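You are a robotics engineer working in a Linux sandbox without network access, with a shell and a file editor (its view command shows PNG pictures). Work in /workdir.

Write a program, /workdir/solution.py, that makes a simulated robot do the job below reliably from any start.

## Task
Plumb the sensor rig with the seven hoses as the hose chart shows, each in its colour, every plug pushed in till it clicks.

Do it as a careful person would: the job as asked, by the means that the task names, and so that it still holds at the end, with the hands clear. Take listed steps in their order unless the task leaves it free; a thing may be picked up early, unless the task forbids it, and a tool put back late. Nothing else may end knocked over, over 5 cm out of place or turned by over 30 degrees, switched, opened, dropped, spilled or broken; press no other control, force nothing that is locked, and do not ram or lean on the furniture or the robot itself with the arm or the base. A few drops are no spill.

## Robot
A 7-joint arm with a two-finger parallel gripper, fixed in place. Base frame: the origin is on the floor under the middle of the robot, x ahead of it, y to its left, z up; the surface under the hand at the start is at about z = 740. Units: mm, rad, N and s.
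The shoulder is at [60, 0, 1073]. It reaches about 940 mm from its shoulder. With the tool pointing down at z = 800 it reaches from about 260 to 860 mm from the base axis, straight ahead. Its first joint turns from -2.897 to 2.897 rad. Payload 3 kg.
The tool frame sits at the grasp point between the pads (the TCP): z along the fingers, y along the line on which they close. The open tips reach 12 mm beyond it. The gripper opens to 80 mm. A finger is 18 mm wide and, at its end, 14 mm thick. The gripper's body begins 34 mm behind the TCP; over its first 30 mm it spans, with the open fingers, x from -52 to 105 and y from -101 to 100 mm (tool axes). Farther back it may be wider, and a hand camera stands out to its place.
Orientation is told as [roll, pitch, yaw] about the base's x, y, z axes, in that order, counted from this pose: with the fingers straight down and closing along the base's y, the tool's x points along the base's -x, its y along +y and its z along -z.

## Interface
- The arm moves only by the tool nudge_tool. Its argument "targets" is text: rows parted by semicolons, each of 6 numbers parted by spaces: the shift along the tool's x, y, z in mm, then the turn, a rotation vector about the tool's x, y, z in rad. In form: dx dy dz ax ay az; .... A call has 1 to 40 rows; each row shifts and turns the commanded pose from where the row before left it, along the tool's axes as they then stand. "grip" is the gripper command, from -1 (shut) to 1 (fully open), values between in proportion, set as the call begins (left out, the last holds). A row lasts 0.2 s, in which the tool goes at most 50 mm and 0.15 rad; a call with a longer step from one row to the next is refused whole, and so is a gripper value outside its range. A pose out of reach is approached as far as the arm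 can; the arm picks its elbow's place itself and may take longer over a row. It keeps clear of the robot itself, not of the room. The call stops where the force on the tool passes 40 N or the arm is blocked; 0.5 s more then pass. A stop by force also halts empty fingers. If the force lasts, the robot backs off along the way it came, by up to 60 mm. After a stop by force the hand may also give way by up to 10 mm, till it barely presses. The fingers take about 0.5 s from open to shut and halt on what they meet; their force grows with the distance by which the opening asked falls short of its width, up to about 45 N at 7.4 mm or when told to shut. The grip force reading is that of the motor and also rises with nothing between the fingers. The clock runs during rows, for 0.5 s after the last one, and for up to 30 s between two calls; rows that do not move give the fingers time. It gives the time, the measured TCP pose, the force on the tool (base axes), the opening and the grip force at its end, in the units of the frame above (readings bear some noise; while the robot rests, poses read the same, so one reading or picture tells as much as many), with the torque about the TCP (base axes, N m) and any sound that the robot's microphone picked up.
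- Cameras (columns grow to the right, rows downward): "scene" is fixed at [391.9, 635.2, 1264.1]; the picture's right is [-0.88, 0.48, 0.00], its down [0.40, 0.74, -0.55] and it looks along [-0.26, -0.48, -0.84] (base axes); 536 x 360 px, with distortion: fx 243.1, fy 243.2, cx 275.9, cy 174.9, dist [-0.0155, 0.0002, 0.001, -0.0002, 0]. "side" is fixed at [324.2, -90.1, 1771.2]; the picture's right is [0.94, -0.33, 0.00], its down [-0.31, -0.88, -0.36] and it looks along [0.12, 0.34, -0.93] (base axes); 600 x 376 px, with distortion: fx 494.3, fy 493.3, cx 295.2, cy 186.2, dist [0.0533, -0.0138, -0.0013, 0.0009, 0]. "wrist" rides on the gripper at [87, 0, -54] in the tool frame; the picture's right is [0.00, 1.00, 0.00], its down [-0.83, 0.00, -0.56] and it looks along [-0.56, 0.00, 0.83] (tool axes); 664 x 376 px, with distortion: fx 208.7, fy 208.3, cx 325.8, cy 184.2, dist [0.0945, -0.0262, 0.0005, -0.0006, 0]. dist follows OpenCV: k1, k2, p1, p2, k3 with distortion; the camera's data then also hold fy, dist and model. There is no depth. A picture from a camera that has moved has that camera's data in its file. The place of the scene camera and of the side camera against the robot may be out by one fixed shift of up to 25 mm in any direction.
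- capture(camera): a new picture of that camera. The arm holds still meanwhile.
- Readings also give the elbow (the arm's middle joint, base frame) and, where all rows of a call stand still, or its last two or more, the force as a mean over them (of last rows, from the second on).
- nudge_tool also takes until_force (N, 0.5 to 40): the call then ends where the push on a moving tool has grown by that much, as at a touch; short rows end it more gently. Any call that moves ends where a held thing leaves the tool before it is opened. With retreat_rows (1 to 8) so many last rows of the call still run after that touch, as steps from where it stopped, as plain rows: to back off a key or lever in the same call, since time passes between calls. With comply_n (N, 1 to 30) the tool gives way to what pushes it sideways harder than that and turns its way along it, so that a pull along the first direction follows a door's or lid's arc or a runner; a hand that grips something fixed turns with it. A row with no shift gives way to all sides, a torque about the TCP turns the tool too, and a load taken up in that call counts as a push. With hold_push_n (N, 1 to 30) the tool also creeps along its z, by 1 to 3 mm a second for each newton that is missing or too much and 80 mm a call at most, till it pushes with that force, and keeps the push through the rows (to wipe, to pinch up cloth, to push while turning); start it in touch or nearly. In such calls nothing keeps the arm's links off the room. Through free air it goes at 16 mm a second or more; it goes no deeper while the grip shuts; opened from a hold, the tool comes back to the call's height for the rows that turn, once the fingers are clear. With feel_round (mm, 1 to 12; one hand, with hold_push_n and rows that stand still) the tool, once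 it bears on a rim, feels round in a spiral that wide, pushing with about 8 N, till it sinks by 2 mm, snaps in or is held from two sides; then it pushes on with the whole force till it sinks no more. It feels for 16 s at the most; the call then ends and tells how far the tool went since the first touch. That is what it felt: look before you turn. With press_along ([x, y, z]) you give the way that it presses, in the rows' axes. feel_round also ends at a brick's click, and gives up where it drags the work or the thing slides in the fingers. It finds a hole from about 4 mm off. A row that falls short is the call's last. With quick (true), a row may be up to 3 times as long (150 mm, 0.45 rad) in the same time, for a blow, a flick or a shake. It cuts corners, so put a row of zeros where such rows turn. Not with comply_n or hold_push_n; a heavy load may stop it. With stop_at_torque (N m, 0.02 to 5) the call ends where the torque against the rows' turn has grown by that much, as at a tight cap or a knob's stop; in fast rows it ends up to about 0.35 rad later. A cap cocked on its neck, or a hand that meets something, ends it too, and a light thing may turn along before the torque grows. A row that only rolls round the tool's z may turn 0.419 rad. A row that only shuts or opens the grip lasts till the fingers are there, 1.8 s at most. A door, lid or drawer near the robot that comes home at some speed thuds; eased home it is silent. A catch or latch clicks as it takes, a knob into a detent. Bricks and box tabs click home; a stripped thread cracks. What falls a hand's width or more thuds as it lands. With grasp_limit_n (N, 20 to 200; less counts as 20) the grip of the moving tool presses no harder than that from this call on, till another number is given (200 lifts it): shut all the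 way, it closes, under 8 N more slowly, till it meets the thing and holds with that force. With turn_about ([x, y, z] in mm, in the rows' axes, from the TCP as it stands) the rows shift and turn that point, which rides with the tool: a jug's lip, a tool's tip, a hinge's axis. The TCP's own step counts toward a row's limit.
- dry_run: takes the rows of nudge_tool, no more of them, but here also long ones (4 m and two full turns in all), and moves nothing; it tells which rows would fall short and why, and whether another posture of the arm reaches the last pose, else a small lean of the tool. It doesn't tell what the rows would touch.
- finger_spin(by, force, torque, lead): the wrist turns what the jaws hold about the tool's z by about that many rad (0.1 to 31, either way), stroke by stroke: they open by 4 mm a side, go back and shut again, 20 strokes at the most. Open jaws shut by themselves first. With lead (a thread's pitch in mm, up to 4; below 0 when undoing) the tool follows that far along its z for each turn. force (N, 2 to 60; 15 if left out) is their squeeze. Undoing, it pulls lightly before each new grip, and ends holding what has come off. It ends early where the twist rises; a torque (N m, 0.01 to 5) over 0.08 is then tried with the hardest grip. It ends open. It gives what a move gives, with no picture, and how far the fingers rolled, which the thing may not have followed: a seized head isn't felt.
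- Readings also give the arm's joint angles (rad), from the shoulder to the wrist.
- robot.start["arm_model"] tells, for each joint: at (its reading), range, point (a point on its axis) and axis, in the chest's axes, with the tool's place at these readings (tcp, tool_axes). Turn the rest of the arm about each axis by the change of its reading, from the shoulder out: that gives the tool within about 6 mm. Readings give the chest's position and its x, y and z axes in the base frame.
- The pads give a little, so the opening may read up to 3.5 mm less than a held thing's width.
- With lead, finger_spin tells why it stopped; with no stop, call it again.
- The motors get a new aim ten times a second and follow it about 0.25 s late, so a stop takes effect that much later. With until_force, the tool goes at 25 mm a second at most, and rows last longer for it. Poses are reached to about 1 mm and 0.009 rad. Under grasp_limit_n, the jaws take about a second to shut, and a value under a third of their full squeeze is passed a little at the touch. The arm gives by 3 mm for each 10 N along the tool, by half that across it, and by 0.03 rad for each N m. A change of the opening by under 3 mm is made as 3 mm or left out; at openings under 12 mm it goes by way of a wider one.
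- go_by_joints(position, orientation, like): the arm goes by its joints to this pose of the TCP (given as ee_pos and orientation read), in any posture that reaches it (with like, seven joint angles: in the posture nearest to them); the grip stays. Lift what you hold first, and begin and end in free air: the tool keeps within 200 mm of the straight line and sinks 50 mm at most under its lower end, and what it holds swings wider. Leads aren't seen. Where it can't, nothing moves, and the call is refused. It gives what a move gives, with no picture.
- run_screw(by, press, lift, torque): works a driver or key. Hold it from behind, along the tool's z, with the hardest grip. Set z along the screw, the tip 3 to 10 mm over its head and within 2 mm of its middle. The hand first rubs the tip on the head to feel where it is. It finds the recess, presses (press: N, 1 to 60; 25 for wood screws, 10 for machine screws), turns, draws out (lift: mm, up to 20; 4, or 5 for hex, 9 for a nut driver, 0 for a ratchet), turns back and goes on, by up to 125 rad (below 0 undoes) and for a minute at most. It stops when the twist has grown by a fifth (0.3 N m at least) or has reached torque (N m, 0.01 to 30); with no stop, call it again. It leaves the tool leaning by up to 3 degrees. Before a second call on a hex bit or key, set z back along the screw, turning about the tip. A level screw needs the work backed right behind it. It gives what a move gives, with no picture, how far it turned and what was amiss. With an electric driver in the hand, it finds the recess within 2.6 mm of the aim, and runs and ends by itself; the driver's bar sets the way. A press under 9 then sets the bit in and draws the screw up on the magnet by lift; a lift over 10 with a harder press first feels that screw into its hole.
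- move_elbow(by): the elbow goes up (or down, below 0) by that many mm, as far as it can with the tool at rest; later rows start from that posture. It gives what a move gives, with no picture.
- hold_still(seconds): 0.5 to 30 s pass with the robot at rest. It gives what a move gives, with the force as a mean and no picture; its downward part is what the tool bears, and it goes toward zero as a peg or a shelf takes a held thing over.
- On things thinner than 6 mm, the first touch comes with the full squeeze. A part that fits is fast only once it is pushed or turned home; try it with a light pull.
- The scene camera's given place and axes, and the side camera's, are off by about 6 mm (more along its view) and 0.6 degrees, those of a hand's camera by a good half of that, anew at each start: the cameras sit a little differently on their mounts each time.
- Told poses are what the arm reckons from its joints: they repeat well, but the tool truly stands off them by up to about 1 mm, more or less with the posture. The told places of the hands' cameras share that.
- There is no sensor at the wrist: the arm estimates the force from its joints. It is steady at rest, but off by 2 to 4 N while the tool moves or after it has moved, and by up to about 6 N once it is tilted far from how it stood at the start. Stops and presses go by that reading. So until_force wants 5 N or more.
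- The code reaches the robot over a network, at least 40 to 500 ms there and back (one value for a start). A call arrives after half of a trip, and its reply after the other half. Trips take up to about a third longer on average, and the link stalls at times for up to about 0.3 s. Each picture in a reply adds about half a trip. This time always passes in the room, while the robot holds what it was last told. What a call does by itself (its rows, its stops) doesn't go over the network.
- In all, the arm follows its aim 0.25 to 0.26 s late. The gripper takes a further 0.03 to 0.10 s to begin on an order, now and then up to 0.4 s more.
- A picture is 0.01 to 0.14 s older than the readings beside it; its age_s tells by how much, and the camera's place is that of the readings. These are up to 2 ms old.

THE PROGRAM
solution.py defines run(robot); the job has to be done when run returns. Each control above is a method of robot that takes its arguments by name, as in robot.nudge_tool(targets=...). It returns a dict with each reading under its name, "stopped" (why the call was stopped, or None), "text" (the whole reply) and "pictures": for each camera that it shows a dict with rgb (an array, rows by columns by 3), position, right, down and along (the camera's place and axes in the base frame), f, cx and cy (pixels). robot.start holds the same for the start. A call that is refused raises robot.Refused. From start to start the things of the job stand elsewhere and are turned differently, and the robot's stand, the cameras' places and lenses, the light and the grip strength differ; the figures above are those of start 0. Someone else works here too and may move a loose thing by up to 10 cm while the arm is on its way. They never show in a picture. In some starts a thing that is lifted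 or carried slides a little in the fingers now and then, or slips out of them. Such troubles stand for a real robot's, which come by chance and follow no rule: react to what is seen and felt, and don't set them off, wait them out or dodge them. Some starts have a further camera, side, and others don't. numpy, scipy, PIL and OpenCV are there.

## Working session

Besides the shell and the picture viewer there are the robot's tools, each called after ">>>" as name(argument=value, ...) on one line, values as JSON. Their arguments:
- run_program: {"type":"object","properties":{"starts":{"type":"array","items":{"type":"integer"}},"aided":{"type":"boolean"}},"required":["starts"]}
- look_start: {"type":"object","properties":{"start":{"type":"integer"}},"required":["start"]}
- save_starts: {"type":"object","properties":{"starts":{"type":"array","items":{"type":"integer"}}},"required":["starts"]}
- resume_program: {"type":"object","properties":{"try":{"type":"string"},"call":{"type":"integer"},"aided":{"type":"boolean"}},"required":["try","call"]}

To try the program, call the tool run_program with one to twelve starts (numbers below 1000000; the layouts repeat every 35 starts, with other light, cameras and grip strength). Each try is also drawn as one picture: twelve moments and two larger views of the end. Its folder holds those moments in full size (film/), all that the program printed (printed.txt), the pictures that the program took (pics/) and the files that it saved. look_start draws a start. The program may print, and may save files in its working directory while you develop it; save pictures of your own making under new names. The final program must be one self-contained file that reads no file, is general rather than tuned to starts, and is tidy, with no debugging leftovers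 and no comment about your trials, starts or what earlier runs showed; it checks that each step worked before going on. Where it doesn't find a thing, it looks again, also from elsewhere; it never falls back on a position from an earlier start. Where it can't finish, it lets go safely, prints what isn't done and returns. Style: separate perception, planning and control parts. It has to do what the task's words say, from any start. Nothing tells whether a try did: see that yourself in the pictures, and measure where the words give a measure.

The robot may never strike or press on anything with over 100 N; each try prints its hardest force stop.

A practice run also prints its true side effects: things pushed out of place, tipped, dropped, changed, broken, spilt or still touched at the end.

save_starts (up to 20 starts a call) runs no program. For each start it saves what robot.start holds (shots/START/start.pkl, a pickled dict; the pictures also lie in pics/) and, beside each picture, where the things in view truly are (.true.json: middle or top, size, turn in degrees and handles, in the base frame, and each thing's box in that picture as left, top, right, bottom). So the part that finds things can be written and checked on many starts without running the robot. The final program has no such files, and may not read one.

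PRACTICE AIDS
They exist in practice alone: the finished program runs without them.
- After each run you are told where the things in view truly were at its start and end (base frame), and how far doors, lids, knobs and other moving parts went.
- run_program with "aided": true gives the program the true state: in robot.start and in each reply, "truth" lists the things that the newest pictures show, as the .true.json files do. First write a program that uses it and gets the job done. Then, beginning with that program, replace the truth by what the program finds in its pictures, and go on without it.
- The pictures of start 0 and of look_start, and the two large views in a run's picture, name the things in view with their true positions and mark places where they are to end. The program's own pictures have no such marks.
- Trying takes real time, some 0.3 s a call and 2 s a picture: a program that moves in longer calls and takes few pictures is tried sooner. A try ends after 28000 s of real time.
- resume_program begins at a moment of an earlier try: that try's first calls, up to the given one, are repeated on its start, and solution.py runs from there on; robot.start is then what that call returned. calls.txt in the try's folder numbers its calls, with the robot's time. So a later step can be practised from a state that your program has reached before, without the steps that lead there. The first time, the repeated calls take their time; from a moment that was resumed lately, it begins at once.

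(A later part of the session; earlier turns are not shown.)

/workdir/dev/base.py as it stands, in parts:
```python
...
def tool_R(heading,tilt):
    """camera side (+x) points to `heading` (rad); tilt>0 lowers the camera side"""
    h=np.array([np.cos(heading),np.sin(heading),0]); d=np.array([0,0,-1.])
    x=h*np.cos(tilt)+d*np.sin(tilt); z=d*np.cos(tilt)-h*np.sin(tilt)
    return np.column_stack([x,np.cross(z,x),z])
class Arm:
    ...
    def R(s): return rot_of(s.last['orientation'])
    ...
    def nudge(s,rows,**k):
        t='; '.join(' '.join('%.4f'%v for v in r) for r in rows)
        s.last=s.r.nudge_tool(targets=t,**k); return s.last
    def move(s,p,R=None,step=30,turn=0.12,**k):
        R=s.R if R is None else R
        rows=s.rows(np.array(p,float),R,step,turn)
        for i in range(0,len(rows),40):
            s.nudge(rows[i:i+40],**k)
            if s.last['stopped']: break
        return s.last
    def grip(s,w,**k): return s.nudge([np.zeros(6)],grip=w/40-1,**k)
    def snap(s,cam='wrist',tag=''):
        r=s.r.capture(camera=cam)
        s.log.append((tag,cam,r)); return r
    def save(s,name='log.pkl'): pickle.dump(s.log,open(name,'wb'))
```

```bash
cd /workdir; cat runs/007_start0/printed.txt | cut -c1-600
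```

```text
shut F [-0.98, 1.17, 0.25] w 11.3 45.0 tcp [311.6 288.7 764.2] in hand [-2.4 -0.4 10.6] tilt 90 [748.0, 761.0] | other [289.0, 258.0, 754.0] 90  
g [-2.8662198  -0.43383538 11.0750427 ] tip [12.09244475 -0.44470126 25.81404663]
beside F [-1.7, -1.7, 0.0] w 11.3 45.4 tcp [470.3 186.4 822.4] in hand [-3.4  0.4 11.2] tilt 26 [791.0, 834.0] | other [317.0, 240.0, 765.0] 38  
light F [-1.63, -1.7, -0.03] w 12.0 20.5 tcp [470.3 186.4 822.4] in hand [-3.4  0.4 11.2] tilt 26 [791.0, 834.0] | other [317.0, 240.0, 765.0] 38  
push F [-1.68, -0.3, -0.67] w 12.0 19.7 tcp [471.2 184.5 822.2] in hand [-2.3 -0.3 11.7] tilt 26 [791.0, 834.0] | other [317.0, 239.0, 765.0] 39  
push F [-1.67, -0.46, -0.86] w 12.0 20.0 tcp [473.2 183.4 822.2] in hand [-3.1  0.3 11.9] tilt 26 [791.0, 834.0] | other [318.0, 239.0, 765.0] 39  
push F [-1.8, -1.02, -1.0] w 12.0 20.2 tcp [474.3 181.8 822.4] in hand [-3.5 -0.  12.3] tilt 26 [791.0, 834.0] | other [318.0, 239.0, 765.0] 39  
push F [-1.12, -1.8, 0.11] w 12.0 20.0 tcp [476.2 180.6 822.8] in hand [-3.1  0.5 11.5] tilt 26 [791.0, 834.0] | other [318.0, 238.0, 765.0] 40  
push F [0.08, -2.23, -0.61] w 12.0 20.6 tcp [477.7 179.4 822.8] in hand [-2.9 -0.  11.4] tilt 26 [791.0, 834.0] | other [318.0, 238.0, 764.0] 40  
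push F [0.05, -1.93, -0.97] w 12.0 20.4 tcp [479.  177.6 822.7] in hand [-3.   0.3 11.4] tilt 26 [791.0, 834.0] | other [318.0, 237.0, 764.0] 41  
push F [1.03, -1.08, -1.01] w 12.0 19.9 tcp [480.6 176.8 822.8] in hand [-2.5  0.2 11.3] tilt 26 [791.0, 834.0] | other [318.0, 237.0, 764.0] 41  
push F [1.27, -0.52, 0.47] w 12.0 20.6 tcp [481.5 174.9 822.6] in hand [-3.1 -0.5 11.3] tilt 26 [791.0, 834.0] | other [318.0, 235.0, 764.0] 41  
firm F [2.5, 1.1, 0.8] w 11.3 44.8 tcp [481.1 175.9 822.8] in hand [-3.5 -0.  11.7] tilt 24 [791.0, 835.0] | other [318.0, 234.0, 765.0] 40  
over F [-0.5, -1.2, -1.4] w 11.3 45.2 tcp [488.8 167.5 832.9] in hand [-2.8  0.1 11.5] tilt 24 [801.0, 845.0] | other [318.0, 233.0, 764.0] 42  
pressed F [-0.77, -2.75, 6.91] w 11.5 45.1 tcp [501.  161.6 800.9] in hand [-2.2  0.4  9.2] tilt 41 [773.0, 813.0] | other [322.0, 245.0, 757.0] 79  stopped in row 5: it sank and bears again, or is h
['joint angles: [0.635, 0.403, -0.333, 2.325, 0.698, 0.731, -2.644]', 'elbow: [234.1, 94.0, 1332.8]', "joints allow a turn about the tool's z of: [4.887, -1.047]", 'the tool went since the first touch: [11.0, -4.1, -15.9]', 'chest position: [-0.1, 0.2, 1073.1]', 'chest axes: [[1.0, 0.0, -0.0001], [0.0, 1.0, 0.0], [0.0001, 0.0, 1.0]]', 'stopped in row 5: it sank and bears again, or is held from two sides; the commanded pose is now the measured one']
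end F [2.0, -0.7, -0.4] w 25.6 0.2 tcp [497.9 165.2 941.2] in hand [6.590e+01 1.000e-01 1.422e+02] tilt 74 [771.0, 798.0] | other [323.0, 243.0, 757.0] 78  
shut F [-2.85, -2.9, -0.91] w 11.3 45.2 tcp [363.4 340.2 763.9] in hand [ 1.3  0.5 10.4] tilt 90 [748.0, 762.0] | other [341.0, 310.0, 754.0] 90  
g [ 0.9958965   0.48383521 11.02425025] tip [20.07537218  0.52749131 19.79760205]
beside F [-0.7, -0.6, 0.5] w 11.3 44.8 tcp [455.8 291.9 819.6] in hand [ 1.  -0.2 10.9] tilt 45 [789.0, 828.0] | other [354.0, 303.0, 759.0] 63  
light F [-0.76, -0.57, 0.54] w 12.0 19.6 tcp [455.7 291.9 819.6] in hand [ 1.1 -0.3 10.9] tilt 45 [789.0, 828.0] | other [354.0, 303.0, 759.0] 63  
push F [-0.54, -0.12, 0.31] w 12.0 20.0 tcp [457.6 290.8 820.7] in hand [ 1.5 -0.4 11.9] tilt 45 [790.0, 829.0] | other [355.0, 303.0, 759.0] 63  
push F [-1.17, 1.23, 0.8] w 11.8 19.9 tcp [457.9 289.7 820.7] in hand [ 1.9  0.4 11.8] tilt 45 [790.0, 829.0] | other [355.0, 302.0, 759.0] 63  
push F [0.23, 1.38, 0.32] w 11.8 20.1 tcp [459.6 288.8 821.6] in hand [ 2.1  0.3 11.6] tilt 45 [791.0, 830.0] | other [355.0, 302.0, 759.0] 63  
push F [0.0, -0.13, 0.18] w 11.8 19.6 tcp [461.  286.9 822.7] in hand [ 1.9  0.7 11.7] tilt 45 [792.0, 831.0] | other [355.0, 302.0, 759.0] 63  
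push F [-0.62, -0.07, -0.02] w 11.8 20.6 tcp [463.  285.9 822.4] in hand [ 1.2 -0.1 11.7] tilt 45 [792.0, 831.0] | other [356.0, 301.0, 759.0] 63  
push F [-1.25, -0.82, -0.46] w 11.8 20.2 tcp [464.2 283.8 823.8] in hand [ 1.8 -0.7 11.9] tilt 45 [793.0, 832.0] | other [356.0, 301.0, 759.0] 63  
push F [-1.66, -0.6, -1.02] w 11.8 18.9 tcp [465.4 283.5 824.7] in hand [ 1.4  0.7 11.9] tilt 45 [794.0, 833.0] | other [356.0, 301.0, 759.0] 63  
push F [-0.73, 0.42, -1.7] w 11.8 19.4 tcp [466.4 281.7 824.5] in hand [ 2.1  0.1 11.5] tilt 45 [794.0, 833.0] | other [356.0, 300.0, 759.0] 63  
push F [-2.0, -0.63, -0.88] w 11.8 20.2 tcp [468.1 280.6 825.3] in hand [ 1.5  0.5 11.5] tilt 45 [794.0, 834.0] | other [356.0, 300.0, 759.0] 63  
push F [-1.01, -0.71, -0.82] w 11.8 20.1 tcp [469.5 278.9 826.2] in hand [ 2.1  0.3 11.2] tilt 45 [795.0, 835.0] | other [357.0, 299.0, 759.0] 63  
push F [-1.53, -0.33, 0.21] w 11.8 19.6 tcp [470.7 277.  827.4] in hand [ 1.4 -0.2 11.6] tilt 45 [796.0, 836.0] | other [357.0, 299.0, 759.0] 63  
push F [-1.62, -0.75, 0.47] w 11.8 20.0 tcp [472.8 275.9 828.2] in hand [ 1.2 -0.2 11.5] tilt 45 [797.0, 837.0] | other [357.0, 299.0, 759.0] 63  
firm F [-2.1, -1.2, 0.4] w 11.3 45.1 tcp [471.6 276.4 828.1] in hand [ 1.7  0.  11.2] tilt 45 [797.0, 836.0] | other [357.0, 299.0, 759.0] 63  
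over F [-0.7, -1.6, -1.1] w 11.3 45.1 tcp [479.6 268.1 837.9] in hand [ 1.4 -0.2 11.1] tilt 45 [807.0, 846.0] | other [358.0, 297.0, 760.0] 61  
pressed F [1.05, -1.24, 11.68] w 11.3 45.2 tcp [489.7 264.2 804.8] in hand [ 1.  -0.1 10.1] tilt 49 [776.0, 813.0] | other [360.0, 296.0, 758.0] 70  stopped in row 5: it sank and bears again, or is h
['joint angles: [0.48, 0.417, 0.014, 2.265, 0.565, 0.644, -2.351]', 'elbow: [239.9, 95.1, 1328.0]', "joints allow a turn about the tool's z of: [4.712, -2.443]", 'the tool went since the first touch: [8.5, -3.3, -10.1]', 'chest position: [-0.3, 0.1, 1073.1]', 'chest axes: [[1.0, 0.0, 0.0001], [0.0, 1.0, 0.0001], [-0.0001, -0.0001, 1.0]]', 'stopped in row 5: it sank and bears again, or is held from two sides; the commanded pose is now the measured one']
end F [0.6, -1.2, -1.9] w 26.5 0.0 tcp [486.7 267.9 944.2] in hand [ 59.5  -1.  144.6] tilt 79 [776.0, 801.0] | other [360.0, 296.0, 755.0] 85  
```

```bash
cd /workdir; cat > dev/e6.py <<'E'
FW=np.radians(45.09); V=np.array([478.7,223.76,796.8])
fw=np.array([np.cos(FW),np.sin(FW),0]); lf=np.array([-fw[1],fw[0],0]); UP=np.array([0,0,1.])
PORTS={'1':(32,38,0),'2':(32,-38,0),'3':(-32,38,0),'4':(-32,-38,0),'V':(0,0,0),'A':(28.2,-119.3,-10.4),'B':(28.2,-175.5,-10.4),'C':(-30,-119.3,-10.4),'D':(-30,-175.5,-10.4)}
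def port(n): f,l,z=PORTS[n]; return V+f*fw+l*lf+z*UP
def run(robot):
    a=Arm(robot)
    def st(tag,col='yellow'):
        T=[t for t in a.last['truth'] if t['name']==col+' hose plug']; T.sort(key=lambda t:np.linalg.norm(t['centre']-a.p))
        t=T[0]; F=np.array(a.last.get('mean force',a.last['force'])); B=np.column_stack([hv,np.cross(UP,hv),UP])
        print(tag,'F',(F@B).round(1),'g',a.last['gripper_force'],'tip',((a.p+a.R@tip-P)@B).round(1),'true c',((t['centre']-P)@B).round(1),'in hand',(a.R.T@(t['centre']-a.p)).round(1),'tilt',t['tilt'],a.last.get('heard',''),(a.last['stopped'] or '')[:20])
    h=np.radians(-44.5); ax=np.array([np.cos(h),np.sin(h),0]); th=np.radians(49)
    c=np.array([316,285,754.3]); R=tool_R(h,-th)
    tcp=c-ax*6+UP*9.2
    a.grip(28)
    a.move(tcp+UP*150,R); a.snap('wrist'); a.move(tcp+UP*15,R); a.move(tcp,R,step=5)
    a.grip(0)
    g=a.R.T@(c-a.p); d=a.R.T@ax; tip=g+d*21; print('g',g,'tip',tip)
    a.move(a.p+UP*120)
    hd=FW+np.radians(232); hv=np.array([np.cos(hd),np.sin(hd),0]); yv=np.cross(UP,hv); phi=np.pi/2-th
    R2=tool_R(hd,phi); P=port('4')
    a.move(P+UP*70-R2@tip,R2); a.snap('wrist')
    for dh,dy,mis in ((0,0,0),(2,0,0),(3.5,0,0),(5,0,0),(7,0,0),(10,0,0),(-3.5,0,0),(0,3.5,0),(0,0,8),(0,0,16),(0,0,24)):
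        R2=tool_R(hd,phi-np.radians(mis))
        a.move(P+UP*4+hv*dh+yv*dy-R2@tip,R2); 
        a.move(P-UP*15+hv*dh+yv*dy-R2@tip,R2,step=2,until_force=9); st('probe %s %s %s'%(dh,dy,mis))
        a.nudge([np.r_[a.R.T@-UP*2.5,0,0,0],np.zeros(6),np.zeros(6)]); st('     more')
        if mis==16: a.snap('wrist')
        a.move(a.p*[1,1,0]+UP*(P[2]+4-(R2@tip)[2]),step=8); st('     up')
    hd=FW+np.radians(270); hv=np.array([np.cos(hd),np.sin(hd),0]); R2=tool_R(hd,np.radians(15))
    P=V+lf*62+fw*-42; P[2]=780
    a.move(a.p+UP*50); a.move(P+UP*70-hv*7-R2@tip,R2); a.move(P-UP*4-hv*7-R2@tip,R2,step=15,until_force=8); st('beside')
    a.grip(0,grasp_limit_n=20)
    for i in range(9):
        a.nudge([np.r_[a.R.T@(hv*2+UP*0.2),0,0,0],np.zeros(6),np.zeros(6)]); st('push')
    a.snap('wrist')
    a.nudge([np.r_[a.R.T@(-hv*2),0,0,0],np.zeros(6)],grip=-1,grasp_limit_n=200); st('firm')
    a.move(a.p+UP*50); a.snap('wrist'); st('end')
    a.save()
E
cat dev/base.py dev/e6.py > solution.py
```

```text
(no output)
```

>>> run_program(starts=[0], aided=true)

```text
start 0: the program ran to its end; ended at 93 s after 71 calls; force stops 0; side effects: rig hose yellow4 b is still touched; picture: runs/008_start0/film.png
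truly, at the start (base frame, mm): red hose middle [288.0, 388.0, 751.0]; red hose plug middle [340.0, 309.0, 754.0], turned 45.0 degrees; red hose plug middle [367.0, 336.0, 754.0], turned -135.0 degrees; white hose middle [829.0, -22.0, 751.0]; white hose plug middle [756.0, 37.0, 754.0], turned -140.0 degrees; white hose plug middle [785.0, 61.0, 754.0], turned 39.0 degrees; white hose middle [759.0, -79.0, 751.0]; white hose plug middle [686.0, -20.0, 754.0], turned -140.0 degrees; white hose plug middle [716.0, 4.0, 754.0], turned 39.0 degrees; white hose middle [690.0, -136.0, 751.0]; white hose plug middle [617.0, -77.0, 754.0], turned -140.0 degrees; white hose plug middle [646.0, -53.0, 754.0], turned 39.0 degrees; yellow hose middle [237.0, 336.0, 751.0]; yellow hose plug middle [289.0, 258.0, 754.0], turned -133.0 degrees; yellow hose plug middle [316.0, 285.0, 754.0], turned -134.0 degrees; green hose middle [390.0, 489.0, 751.0]
truly, at the end (base frame, mm): red hose middle [288.0, 388.0, 751.0]; red hose plug middle [340.0, 310.0, 754.0], turned 46.0 degrees; red hose plug middle [367.0, 336.0, 754.0], turned -135.0 degrees; white hose middle [829.0, -22.0, 751.0]; white hose plug middle [756.0, 37.0, 754.0], turned -140.0 degrees; white hose plug middle [785.0, 61.0, 754.0], turned 39.0 degrees; white hose middle [759.0, -79.0, 751.0]; white hose plug middle [686.0, -20.0, 754.0], turned -140.0 degrees; white hose plug middle [716.0, 4.0, 754.0], turned 39.0 degrees; white hose middle [690.0, -136.0, 751.0]; white hose plug middle [617.0, -77.0, 754.0], turned -140.0 degrees; white hose plug middle [646.0, -53.0, 754.0], turned 39.0 degrees; yellow hose middle [337.0, 231.0, 852.0]; yellow hose plug middle [384.0, 182.0, 754.0], turned 71.0 degrees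; yellow hose plug middle [402.0, 241.0, 846.0], turned 128.0 degrees; green hose middle [390.0, 489.0, 751.0]
ue c [-3.5  2.4 22.2] in hand [-5.2  0.6 12.6] tilt 16  
probe 0 0 8 F [ 5.5 -2.5  5.6] g 45.1 tip [ 1.   0.  -3.1] true c [-4.8 -0.4 18.2] in hand [-5.4  0.3 12. ] tilt 8  stopped in row 7: th
     more F [ 3.8 -2.   6.4] g 44.8 tip [ 1.   0.1 -3.1] true c [-4.8 -0.4 18.2] in hand [-5.5  0.4 12.1] tilt 8  
     up F [-0.1  0.   0.4] g 44.8 tip [1.  0.1 0.7] true c [-4.8 -0.4 21.2] in hand [-5.   0.4 12.7] tilt 8  
probe 0 0 16 F [ 0.7  0.7 -1.4] g 45.0 tip [-0.6 -0.2 -2.3] true c [-8.9 -0.9 18.2] in hand [-5.3  0.4 11.6] tilt 0  stopped in row 7: th
     more F [ 0.6 -0.6  4.8] g 45.2 tip [-0.6 -0.3 -2.2] true c [-8.9 -0.9 18.2] in hand [-5.2  0.5 11.7] tilt 1  
     up F [-1.4  1.8 -0.5] g 45.0 tip [-0.2 -0.5  1.2] true c [-8.9 -0.9 21.2] in hand [-5.3  0.3 12.1] tilt 1  
probe 0 0 24 F [ 1.1  0.8 -1.3] g 45.0 tip [ 0.2 -0.2 -1.3] true c [-10.9  -0.7  18.2] in hand [-5.4  0.4 11.4] tilt 8  stopped in row 6: th
     more F [ 1.  -0.7  5.1] g 44.9 tip [ 0.2 -0.1 -1.3] true c [-10.9  -0.7  18.2] in hand [-5.4  0.5 11.4] tilt 8  
     up F [ 0.2 -0.  -1.2] g 44.7 tip [0.2 0.2 0.8] true c [-10.9  -0.7  19.2] in hand [-5.   0.8 12.5] tilt 9  
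beside F [-0.8 -1.8  0. ] g 44.8 tip [-6.4 -0.3 -4.4] true c [-17.9  -0.6  14. ] in hand [-4.8  0.1 11.8] tilt 11  
push F [-1.1 -1.3 -0.8] g 20.2 tip [-4.6  0.1 -4.5] true c [-15.8   0.1  14. ] in hand [-4.5 -0.2 11.6] tilt 11  
push F [-2.2 -0.6 -1.7] g 20.3 tip [-2.1 -0.2 -3.4] true c [-13.7  -0.6  15. ] in hand [-4.9  0.2 11.8] tilt 11  
push F [-0.9 -0.8 -1.7] g 20.3 tip [-0.2 -0.1 -3.6] true c [-12.3  -0.6  15. ] in hand [-5.4  0.3 11.8] tilt 11  
push F [-0.6 -0.7 -0.6] g 20.6 tip [ 1.5 -0.7 -3.6] true c [-10.2  -1.3  15. ] in hand [-5.   0.5 11.7] tilt 11  
push F [-1.7 -0.8 -0.9] g 20.3 tip [ 3.9  0.  -3.5] true c [-8.  -0.6 15. ] in hand [-5.3  0.5 11.8] tilt 11  
push F [-5.5 -0.6 -1.1] g 20.1 tip [ 4.3 -0.5 -2.9] true c [-7.3 -1.3 16. ] in hand [-5.2  0.6 11.4] tilt 10  
push F [-5.   0.7 -1. ] g 20.9 tip [ 5.9 -0.5 -2.4] true c [-6.6 -0.6 16. ] in hand [-5.9 -0.1 12.2] tilt 7  
push F [-4.4 -0.4 -2.1] g 20.9 tip [ 8.9 -0.4 -2.1] true c [-3.8 -0.6 16. ] in hand [-5.9  0.  12.5] tilt 1  
push F [-4.2  0.1 -2.7] g 21.9 tip [10.8 -0.5 -1.9] true c [-3.8 -0.6 16. ] in hand [-7.7 -0.1 13.1] tilt 3  
firm F [-1.1 -1.1 -2.5] g 45.0 tip [ 9.6  0.2 -2.1] true c [-4.5  0.1 16. ] in hand [-7.3 -0.1 12.8] tilt 3  
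end F [-0.6 -1.4 -0.2] g 45.4 tip [ 9.6  0.  47.2] true c [-4.5  0.1 66. ] in hand [-7.5 -0.2 12.2] tilt 3
```

```bash
cd /workdir; head -32 runs/008_start0/printed.txt | cut -c1-600
```

```text
g [-2.76524814 -0.10705854 10.83983124] tip [11.01534052 -0.13709436 26.68579205]
probe 0 0 0 F [ 1.4  1.  -2.6] g 44.5 tip [-0.1  0.7 -5.6] true c [-0.7  0.1 15.2] in hand [-3.   0.5 11.3] tilt 1  stopped in row 7: th
     more F [2.8 1.  3.8] g 45.3 tip [-0.2  0.6 -5.7] true c [-0.7  0.1 15.2] in hand [-3.1  0.4 11.3] tilt 2  
     up F [ 1.8 -0.6 -2.2] g 45.2 tip [-0.4  0.   1.8] true c [-0.9 -0.9 22.2] in hand [-2.6  0.8 11.6] tilt 1  
probe 2 0 0 F [ 1.8 -0.1 -0.5] g 44.9 tip [ 1.8  0.8 -5.9] true c [ 0.3 -0.1 14.2] in hand [-3.3  0.8 12.6] tilt 5  stopped in row 8: th
     more F [ 2.  -1.6  5.6] g 45.4 tip [ 1.9  0.8 -5.9] true c [ 1.3 -0.2 14.2] in hand [-2.7  0.9 11.9] tilt 5  
     up F [2.  1.3 0. ] g 44.9 tip [1.8 0.4 1.9] true c [ 1.3 -0.2 22.2] in hand [-2.7  0.5 11.8] tilt 5  
probe 3.5 0 0 F [0.9 1.4 0.4] g 45.0 tip [ 2.9  0.7 -5.6] true c [ 1.3 -0.2 15.2] in hand [-3.9  0.7 12.1] tilt 8  stopped in row 8: th
     more F [2.  1.9 5.6] g 45.0 tip [ 2.9  0.7 -5.6] true c [ 2.2 -0.3 15.2] in hand [-3.2  0.8 11.5] tilt 8  
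     up F [ 2.6  1.2 -2. ] g 44.8 tip [ 2.4 -0.2  1.1] true c [ 1.1 -1.2 22.2] in hand [-3.8  0.8 11.6] tilt 8  
probe 5 0 0 F [ 0.4  1.  -0.6] g 44.8 tip [ 5.3  0.6 -3.4] true c [ 4.2 -0.5 17.2] in hand [-3.4  1.  12. ] tilt 8  stopped in row 7: th
     more F [-0.  -0.1  3.3] g 44.8 tip [ 5.1  1.  -5.2] true c [ 3.4  0.6 16.2] in hand [-4.4  0.3 11.7] tilt 12  
     up F [ 3.1  0.8 -1.4] g 44.9 tip [5.3 0.4 2.7] true c [ 3.2 -0.4 23.2] in hand [-4.   0.8 12.6] tilt 12  
probe 7 0 0 F [ 2.5 -0.1 -0.3] g 45.5 tip [ 6.9  0.5 -6.1] true c [ 4.4  0.4 15.2] in hand [-4.9  0.  12.3] tilt 16  stopped in row 9: th
     more F [ 2.8 -2.3  7. ] g 44.9 tip [ 6.9  0.6 -6.1] true c [ 4.4  0.4 15.2] in hand [-5.   0.1 12.4] tilt 16  
     up F [ 2.   1.1 -1.9] g 45.5 tip [6.8 0.5 2. ] true c [ 4.2 -0.5 23.2] in hand [-4.8  0.9 12.4] tilt 16  
probe 10 0 0 F [1.2 2.5 2.4] g 44.9 tip [10.  -0.5 -3.9] true c [ 7.2 -0.9 17.2] in hand [-4.9  0.3 12.6] tilt 16  stopped in row 7: th
     more F [1.6 2.  7.6] g 44.8 tip [ 9.9 -0.4 -3.8] true c [ 8.2 -1.  17.2] in hand [-4.2  0.5 12.1] tilt 16  
     up F [1.1 1.6 0.2] g 45.0 tip [10.1 -0.7  1.1] true c [ 8.2 -1.  22.2] in hand [-4.2  0.2 12. ] tilt 16  
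probe -3.5 0 0 F [-1.3  0.6  3.2] g 44.9 tip [ -6.3   0.3 -11.2] true c [-8.9 -0.9 10.2] in hand [-5.1  1.2 12.4] tilt 16  stopped in row 10: t
     more F [-3.3 -1.5 10.7] g 45.4 tip [ -6.3   0.3 -11.3] true c [-8.9 -0.9 10.2] in hand [-5.3  1.1 12.3] tilt 16  
     up F [ 1.4 -0.7 -1.1] g 45.0 tip [-4.   0.4  1. ] true c [-6.8 -0.2 22.2] in hand [-5.1  0.5 12.5] tilt 16  
probe 0 3.5 0 F [ 0.4  1.5 -0.1] g 44.9 tip [-0.2  4.1 -3.9] true c [-2.3  3.3 17.2] in hand [-4.5  0.6 12.2] tilt 16  stopped in row 8: th
     more F [ 0.3 -0.5  7.6] g 44.5 tip [-0.4  4.1 -3.9] true c [-2.3  3.3 17.2] in hand [-4.4  0.7 12.1] tilt 16  
     up F [ 2.6  1.1 -0.7] g 45.1 tip [-0.5  3.1  0.9] true c [-3.5  2.4 22.2] in hand [-5.2  0.6 12.6] tilt 16  
probe 0 0 8 F [ 5.5 -2.5  5.6] g 45.1 tip [ 1.   0.  -3.1] true c [-4.8 -0.4 18.2] in hand [-5.4  0.3 12. ] tilt 8  stopped in row 7: th
     more F [ 3.8 -2.   6.4] g 44.8 tip [ 1.   0.1 -3.1] true c [-4.8 -0.4 18.2] in hand [-5.5  0.4 12.1] tilt 8  
     up F [-0.1  0.   0.4] g 44.8 tip [1.  0.1 0.7] true c [-4.8 -0.4 21.2] in hand [-5.   0.4 12.7] tilt 8  
probe 0 0 16 F [ 0.7  0.7 -1.4] g 45.0 tip [-0.6 -0.2 -2.3] true c [-8.9 -0.9 18.2] in hand [-5.3  0.4 11.6] tilt 0  stopped in row 7: th
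     more F [ 0.6 -0.6  4.8] g 45.2 tip [-0.6 -0.3 -2.2] true c [-8.9 -0.9 18.2] in hand [-5.2  0.5 11.7] tilt 1  
     up F [-1.4  1.8 -0.5] g 45.0 tip [-0.2 -0.5  1.2] true c [-8.9 -0.9 21.2] in hand [-5.3  0.3 12.1] tilt 1  
probe 0 0 24 F [ 1.1  0.8 -1.3] g 45.0 tip [ 0.2 -0.2 -1.3] true c [-10.9  -0.7  18.2] in hand [-5.4  0.4 11.4] tilt 8  stopped in row 6: th
```

```bash
cd /workdir && ls && ls dev view runs && cat dev/base.py dev/camlib.py dev/kin.py
```

```text
dev
pics
runs
shots
solution.py
start0
view
dev:
base.py
camlib.py
e1.py
e2.py
e3.py
e4.py
e5.py
e6.py
feas.py
findrig.py
fitrig.py
fitrig2.py
kin.py
mont.py
reach.py
rig0.npz
rig1.npz
rigs.pkl
wire.py
wire2.py

runs:
003_start0
004_start0
005_start0
006_start0
007_start0
008_start0

view:
a.png
b.png
c.png
d.png
import numpy as np, cv2, pickle, time
from scipy.spatial.transform import Rotation as Rot
R0=np.diag([-1.,1,-1])
def rot_of(o): return Rot.from_euler('xyz',o).as_matrix()@R0
def ori_of(R): return Rot.from_matrix(R@R0).as_euler('xyz')
def unit(v): v=np.asarray(v,float); return v/np.linalg.norm(v)
def tool_R(heading,tilt):
    """camera side (+x) points to `heading` (rad); tilt>0 lowers the camera side"""
    h=np.array([np.cos(heading),np.sin(heading),0]); d=np.array([0,0,-1.])
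    x=h*np.cos(tilt)+d*np.sin(tilt); z=d*np.cos(tilt)-h*np.sin(tilt)
    return np.column_stack([x,np.cross(z,x),z])
class Arm:
    def __init__(s,robot):
        s.r=robot; s.last=robot.start; s.n=0; s.log=[]
    @property
    def p(s): return np.array(s.last['ee_pos'],float)
    @property
    def R(s): return rot_of(s.last['orientation'])
    def show(s,tag=''):
        l=s.last
        print(tag,'t',l['time_s'],l['ee_pos'],l['orientation'],'F',l['force'],'T',l['torque'],'w',l['grip_width'],l['gripper_force'],'stop',l['stopped'],{k:v for k,v in l.items() if 'sound' in k or 'heard' in k})
    def rows(s,p,R,step=30,turn=0.12):
        p0,Ra=s.p,s.R
        rv=Rot.from_matrix(Ra.T@R).as_rotvec()
        n=int(max(1,np.ceil(np.linalg.norm(p-p0)/step),np.ceil(np.linalg.norm(rv)/turn)))
        out=[]
        for i in range(n):
            Ri=Ra@Rot.from_rotvec(rv*i/n).as_matrix()
            out.append(np.r_[Ri.T@(p-p0)/n,rv/n])
        return out
    def nudge(s,rows,**k):
        t='; '.join(' '.join('%.4f'%v for v in r) for r in rows)
        s.last=s.r.nudge_tool(targets=t,**k); return s.last
    def move(s,p,R=None,step=30,turn=0.12,**k):
        R=s.R if R is None else R
        rows=s.rows(np.array(p,float),R,step,turn)
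        for i in range(0,len(rows),40):
            s.nudge(rows[i:i+40],**k)
            if s.last['stopped']: break
        return s.last
    def grip(s,w,**k): return s.nudge([np.zeros(6)],grip=w/40-1,**k)
    def snap(s,cam='wrist',tag=''):
        r=s.r.capture(camera=cam)
        s.log.append((tag,cam,r)); return r
    def save(s,name='log.pkl'): pickle.dump(s.log,open(name,'wb'))
import numpy as np, cv2, json
from scipy.spatial.transform import Rotation as Rot
class Cam:
    def __init__(s,d,rgb=None):
        s.p=np.array(d['position'],float); R=np.column_stack([d['right'],d['down'],d['along']])
        u,_,vt=np.linalg.svd(R); s.R=u@vt
        s.K=np.array([[d['f'],0,d['cx']],[0,d.get('fy',d['f']),d['cy']],[0,0,1.]]); s.D=np.array(d['dist'],float)
        s.rgb=d.get('rgb') if rgb is None else rgb
    def corrected(s,e):
        import copy; c=copy.copy(s); c.p=s.p+s.R@e[:3]; c.R=s.R@Rot.from_rotvec(e[3:6]).as_matrix(); return c
    def proj(s,P):
        Q=(np.atleast_2d(P)-s.p)@s.R; x=Q[:,0]/Q[:,2]; y=Q[:,1]/Q[:,2]; r=x*x+y*y; k1,k2,p1,p2,k3=s.D
        g=1+k1*r+k2*r*r+k3*r**3
        return np.c_[(x*g+2*p1*x*y+p2*(r+2*x*x))*s.K[0,0]+s.K[0,2],(y*g+p1*(r+2*y*y)+2*p2*x*y)*s.K[1,1]+s.K[1,2]]
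    def ray(s,uv):
        n=cv2.undistortPointsIter(np.array(uv,float).reshape(-1,1,2),s.K,s.D,None,None,(3,50,1e-8)).reshape(-1,2)
        d=np.c_[n,np.ones(len(n))]@s.R.T; return d/np.linalg.norm(d,axis=1,keepdims=True)
    def onz(s,uv,z):
        d=s.ray(uv); return s.p+d*((z-s.p[2])/d[:,2])[:,None]
def load(png):
    return Cam(json.load(open(png[:-4]+'.json')),cv2.imread(png)[:,:,::-1].copy())
def ortho(c,centre,yaw,z,w,h,res):
    u,v=np.meshgrid((np.arange(int(w/res))+.5)*res-w/2,(np.arange(int(h/res))+.5)*res-h/2)
    fw=np.array([np.cos(yaw),np.sin(yaw)]); rt=np.array([fw[1],-fw[0]])
    P=np.array(centre[:2])+u[...,None]*rt-v[...,None]*fw
    uv=c.proj(np.c_[P.reshape(-1,2),np.full(u.size,z)]).reshape(*u.shape,2).astype(np.float32)
    return cv2.remap(c.rgb,uv[...,0],uv[...,1],cv2.INTER_CUBIC)
import numpy as np
from scipy.spatial.transform import Rotation as Rot
def rodr(k,t):
    K=np.array([[0,-k[2],k[1]],[k[2],0,-k[0]],[-k[1],k[0],0]]); return np.eye(3)+np.sin(t)*K+(1-np.cos(t))*K@K
class Kin:
    def __init__(s,start):
        m=start['arm_model']; o=np.array(start['chest position'])
        s.q0=np.array(m['at']); s.lim=np.array(m['range']); s.pt=np.array(m['point'])+o
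        s.ax=np.array(m['axis']); s.ax/=np.linalg.norm(s.ax,axis=1,keepdims=True)
        s.tcp=np.array(m['tcp'])+o; u,_,vt=np.linalg.svd(np.array(m['tool_axes']).T); s.R=u@vt
    def fk(s,q):
        R=np.eye(3); t=np.zeros(3); P=[];A=[]
        for i in range(7):
            P.append(R@s.pt[i]+t); A.append(R@s.ax[i])
            Ri=rodr(s.ax[i],q[i]-s.q0[i]); t=t+R@(s.pt[i]-Ri@s.pt[i]); R=R@Ri
        return R@s.tcp+t,R@s.R,np.array(P),np.array(A)
    def ik(s,p,R,q,it=60,margin=0.05):
        q=np.array(q,float); lo,hi=s.lim[:,0]+margin,s.lim[:,1]-margin
        for _ in range(it):
            pp,RR,P,A=s.fk(q)
            e=np.r_[(p-pp)/300,Rot.from_matrix(R@RR.T).as_rotvec()]
            if np.abs(e).max()<3e-4: return q,True
            J=np.vstack([np.cross(A,pp-P).T/300,A.T])
            dq=J.T@np.linalg.solve(J@J.T+1e-3*np.eye(6),e)
            sat=((q>=hi)&(dq>0))|((q<=lo)&(dq<0))
            if sat.any():
                J[:,sat]=0; dq=J.T@np.linalg.solve(J@J.T+1e-3*np.eye(6),e)
            q=np.clip(q+dq*min(1,0.4/np.abs(dq).max()),lo,hi)
        return q,False
```

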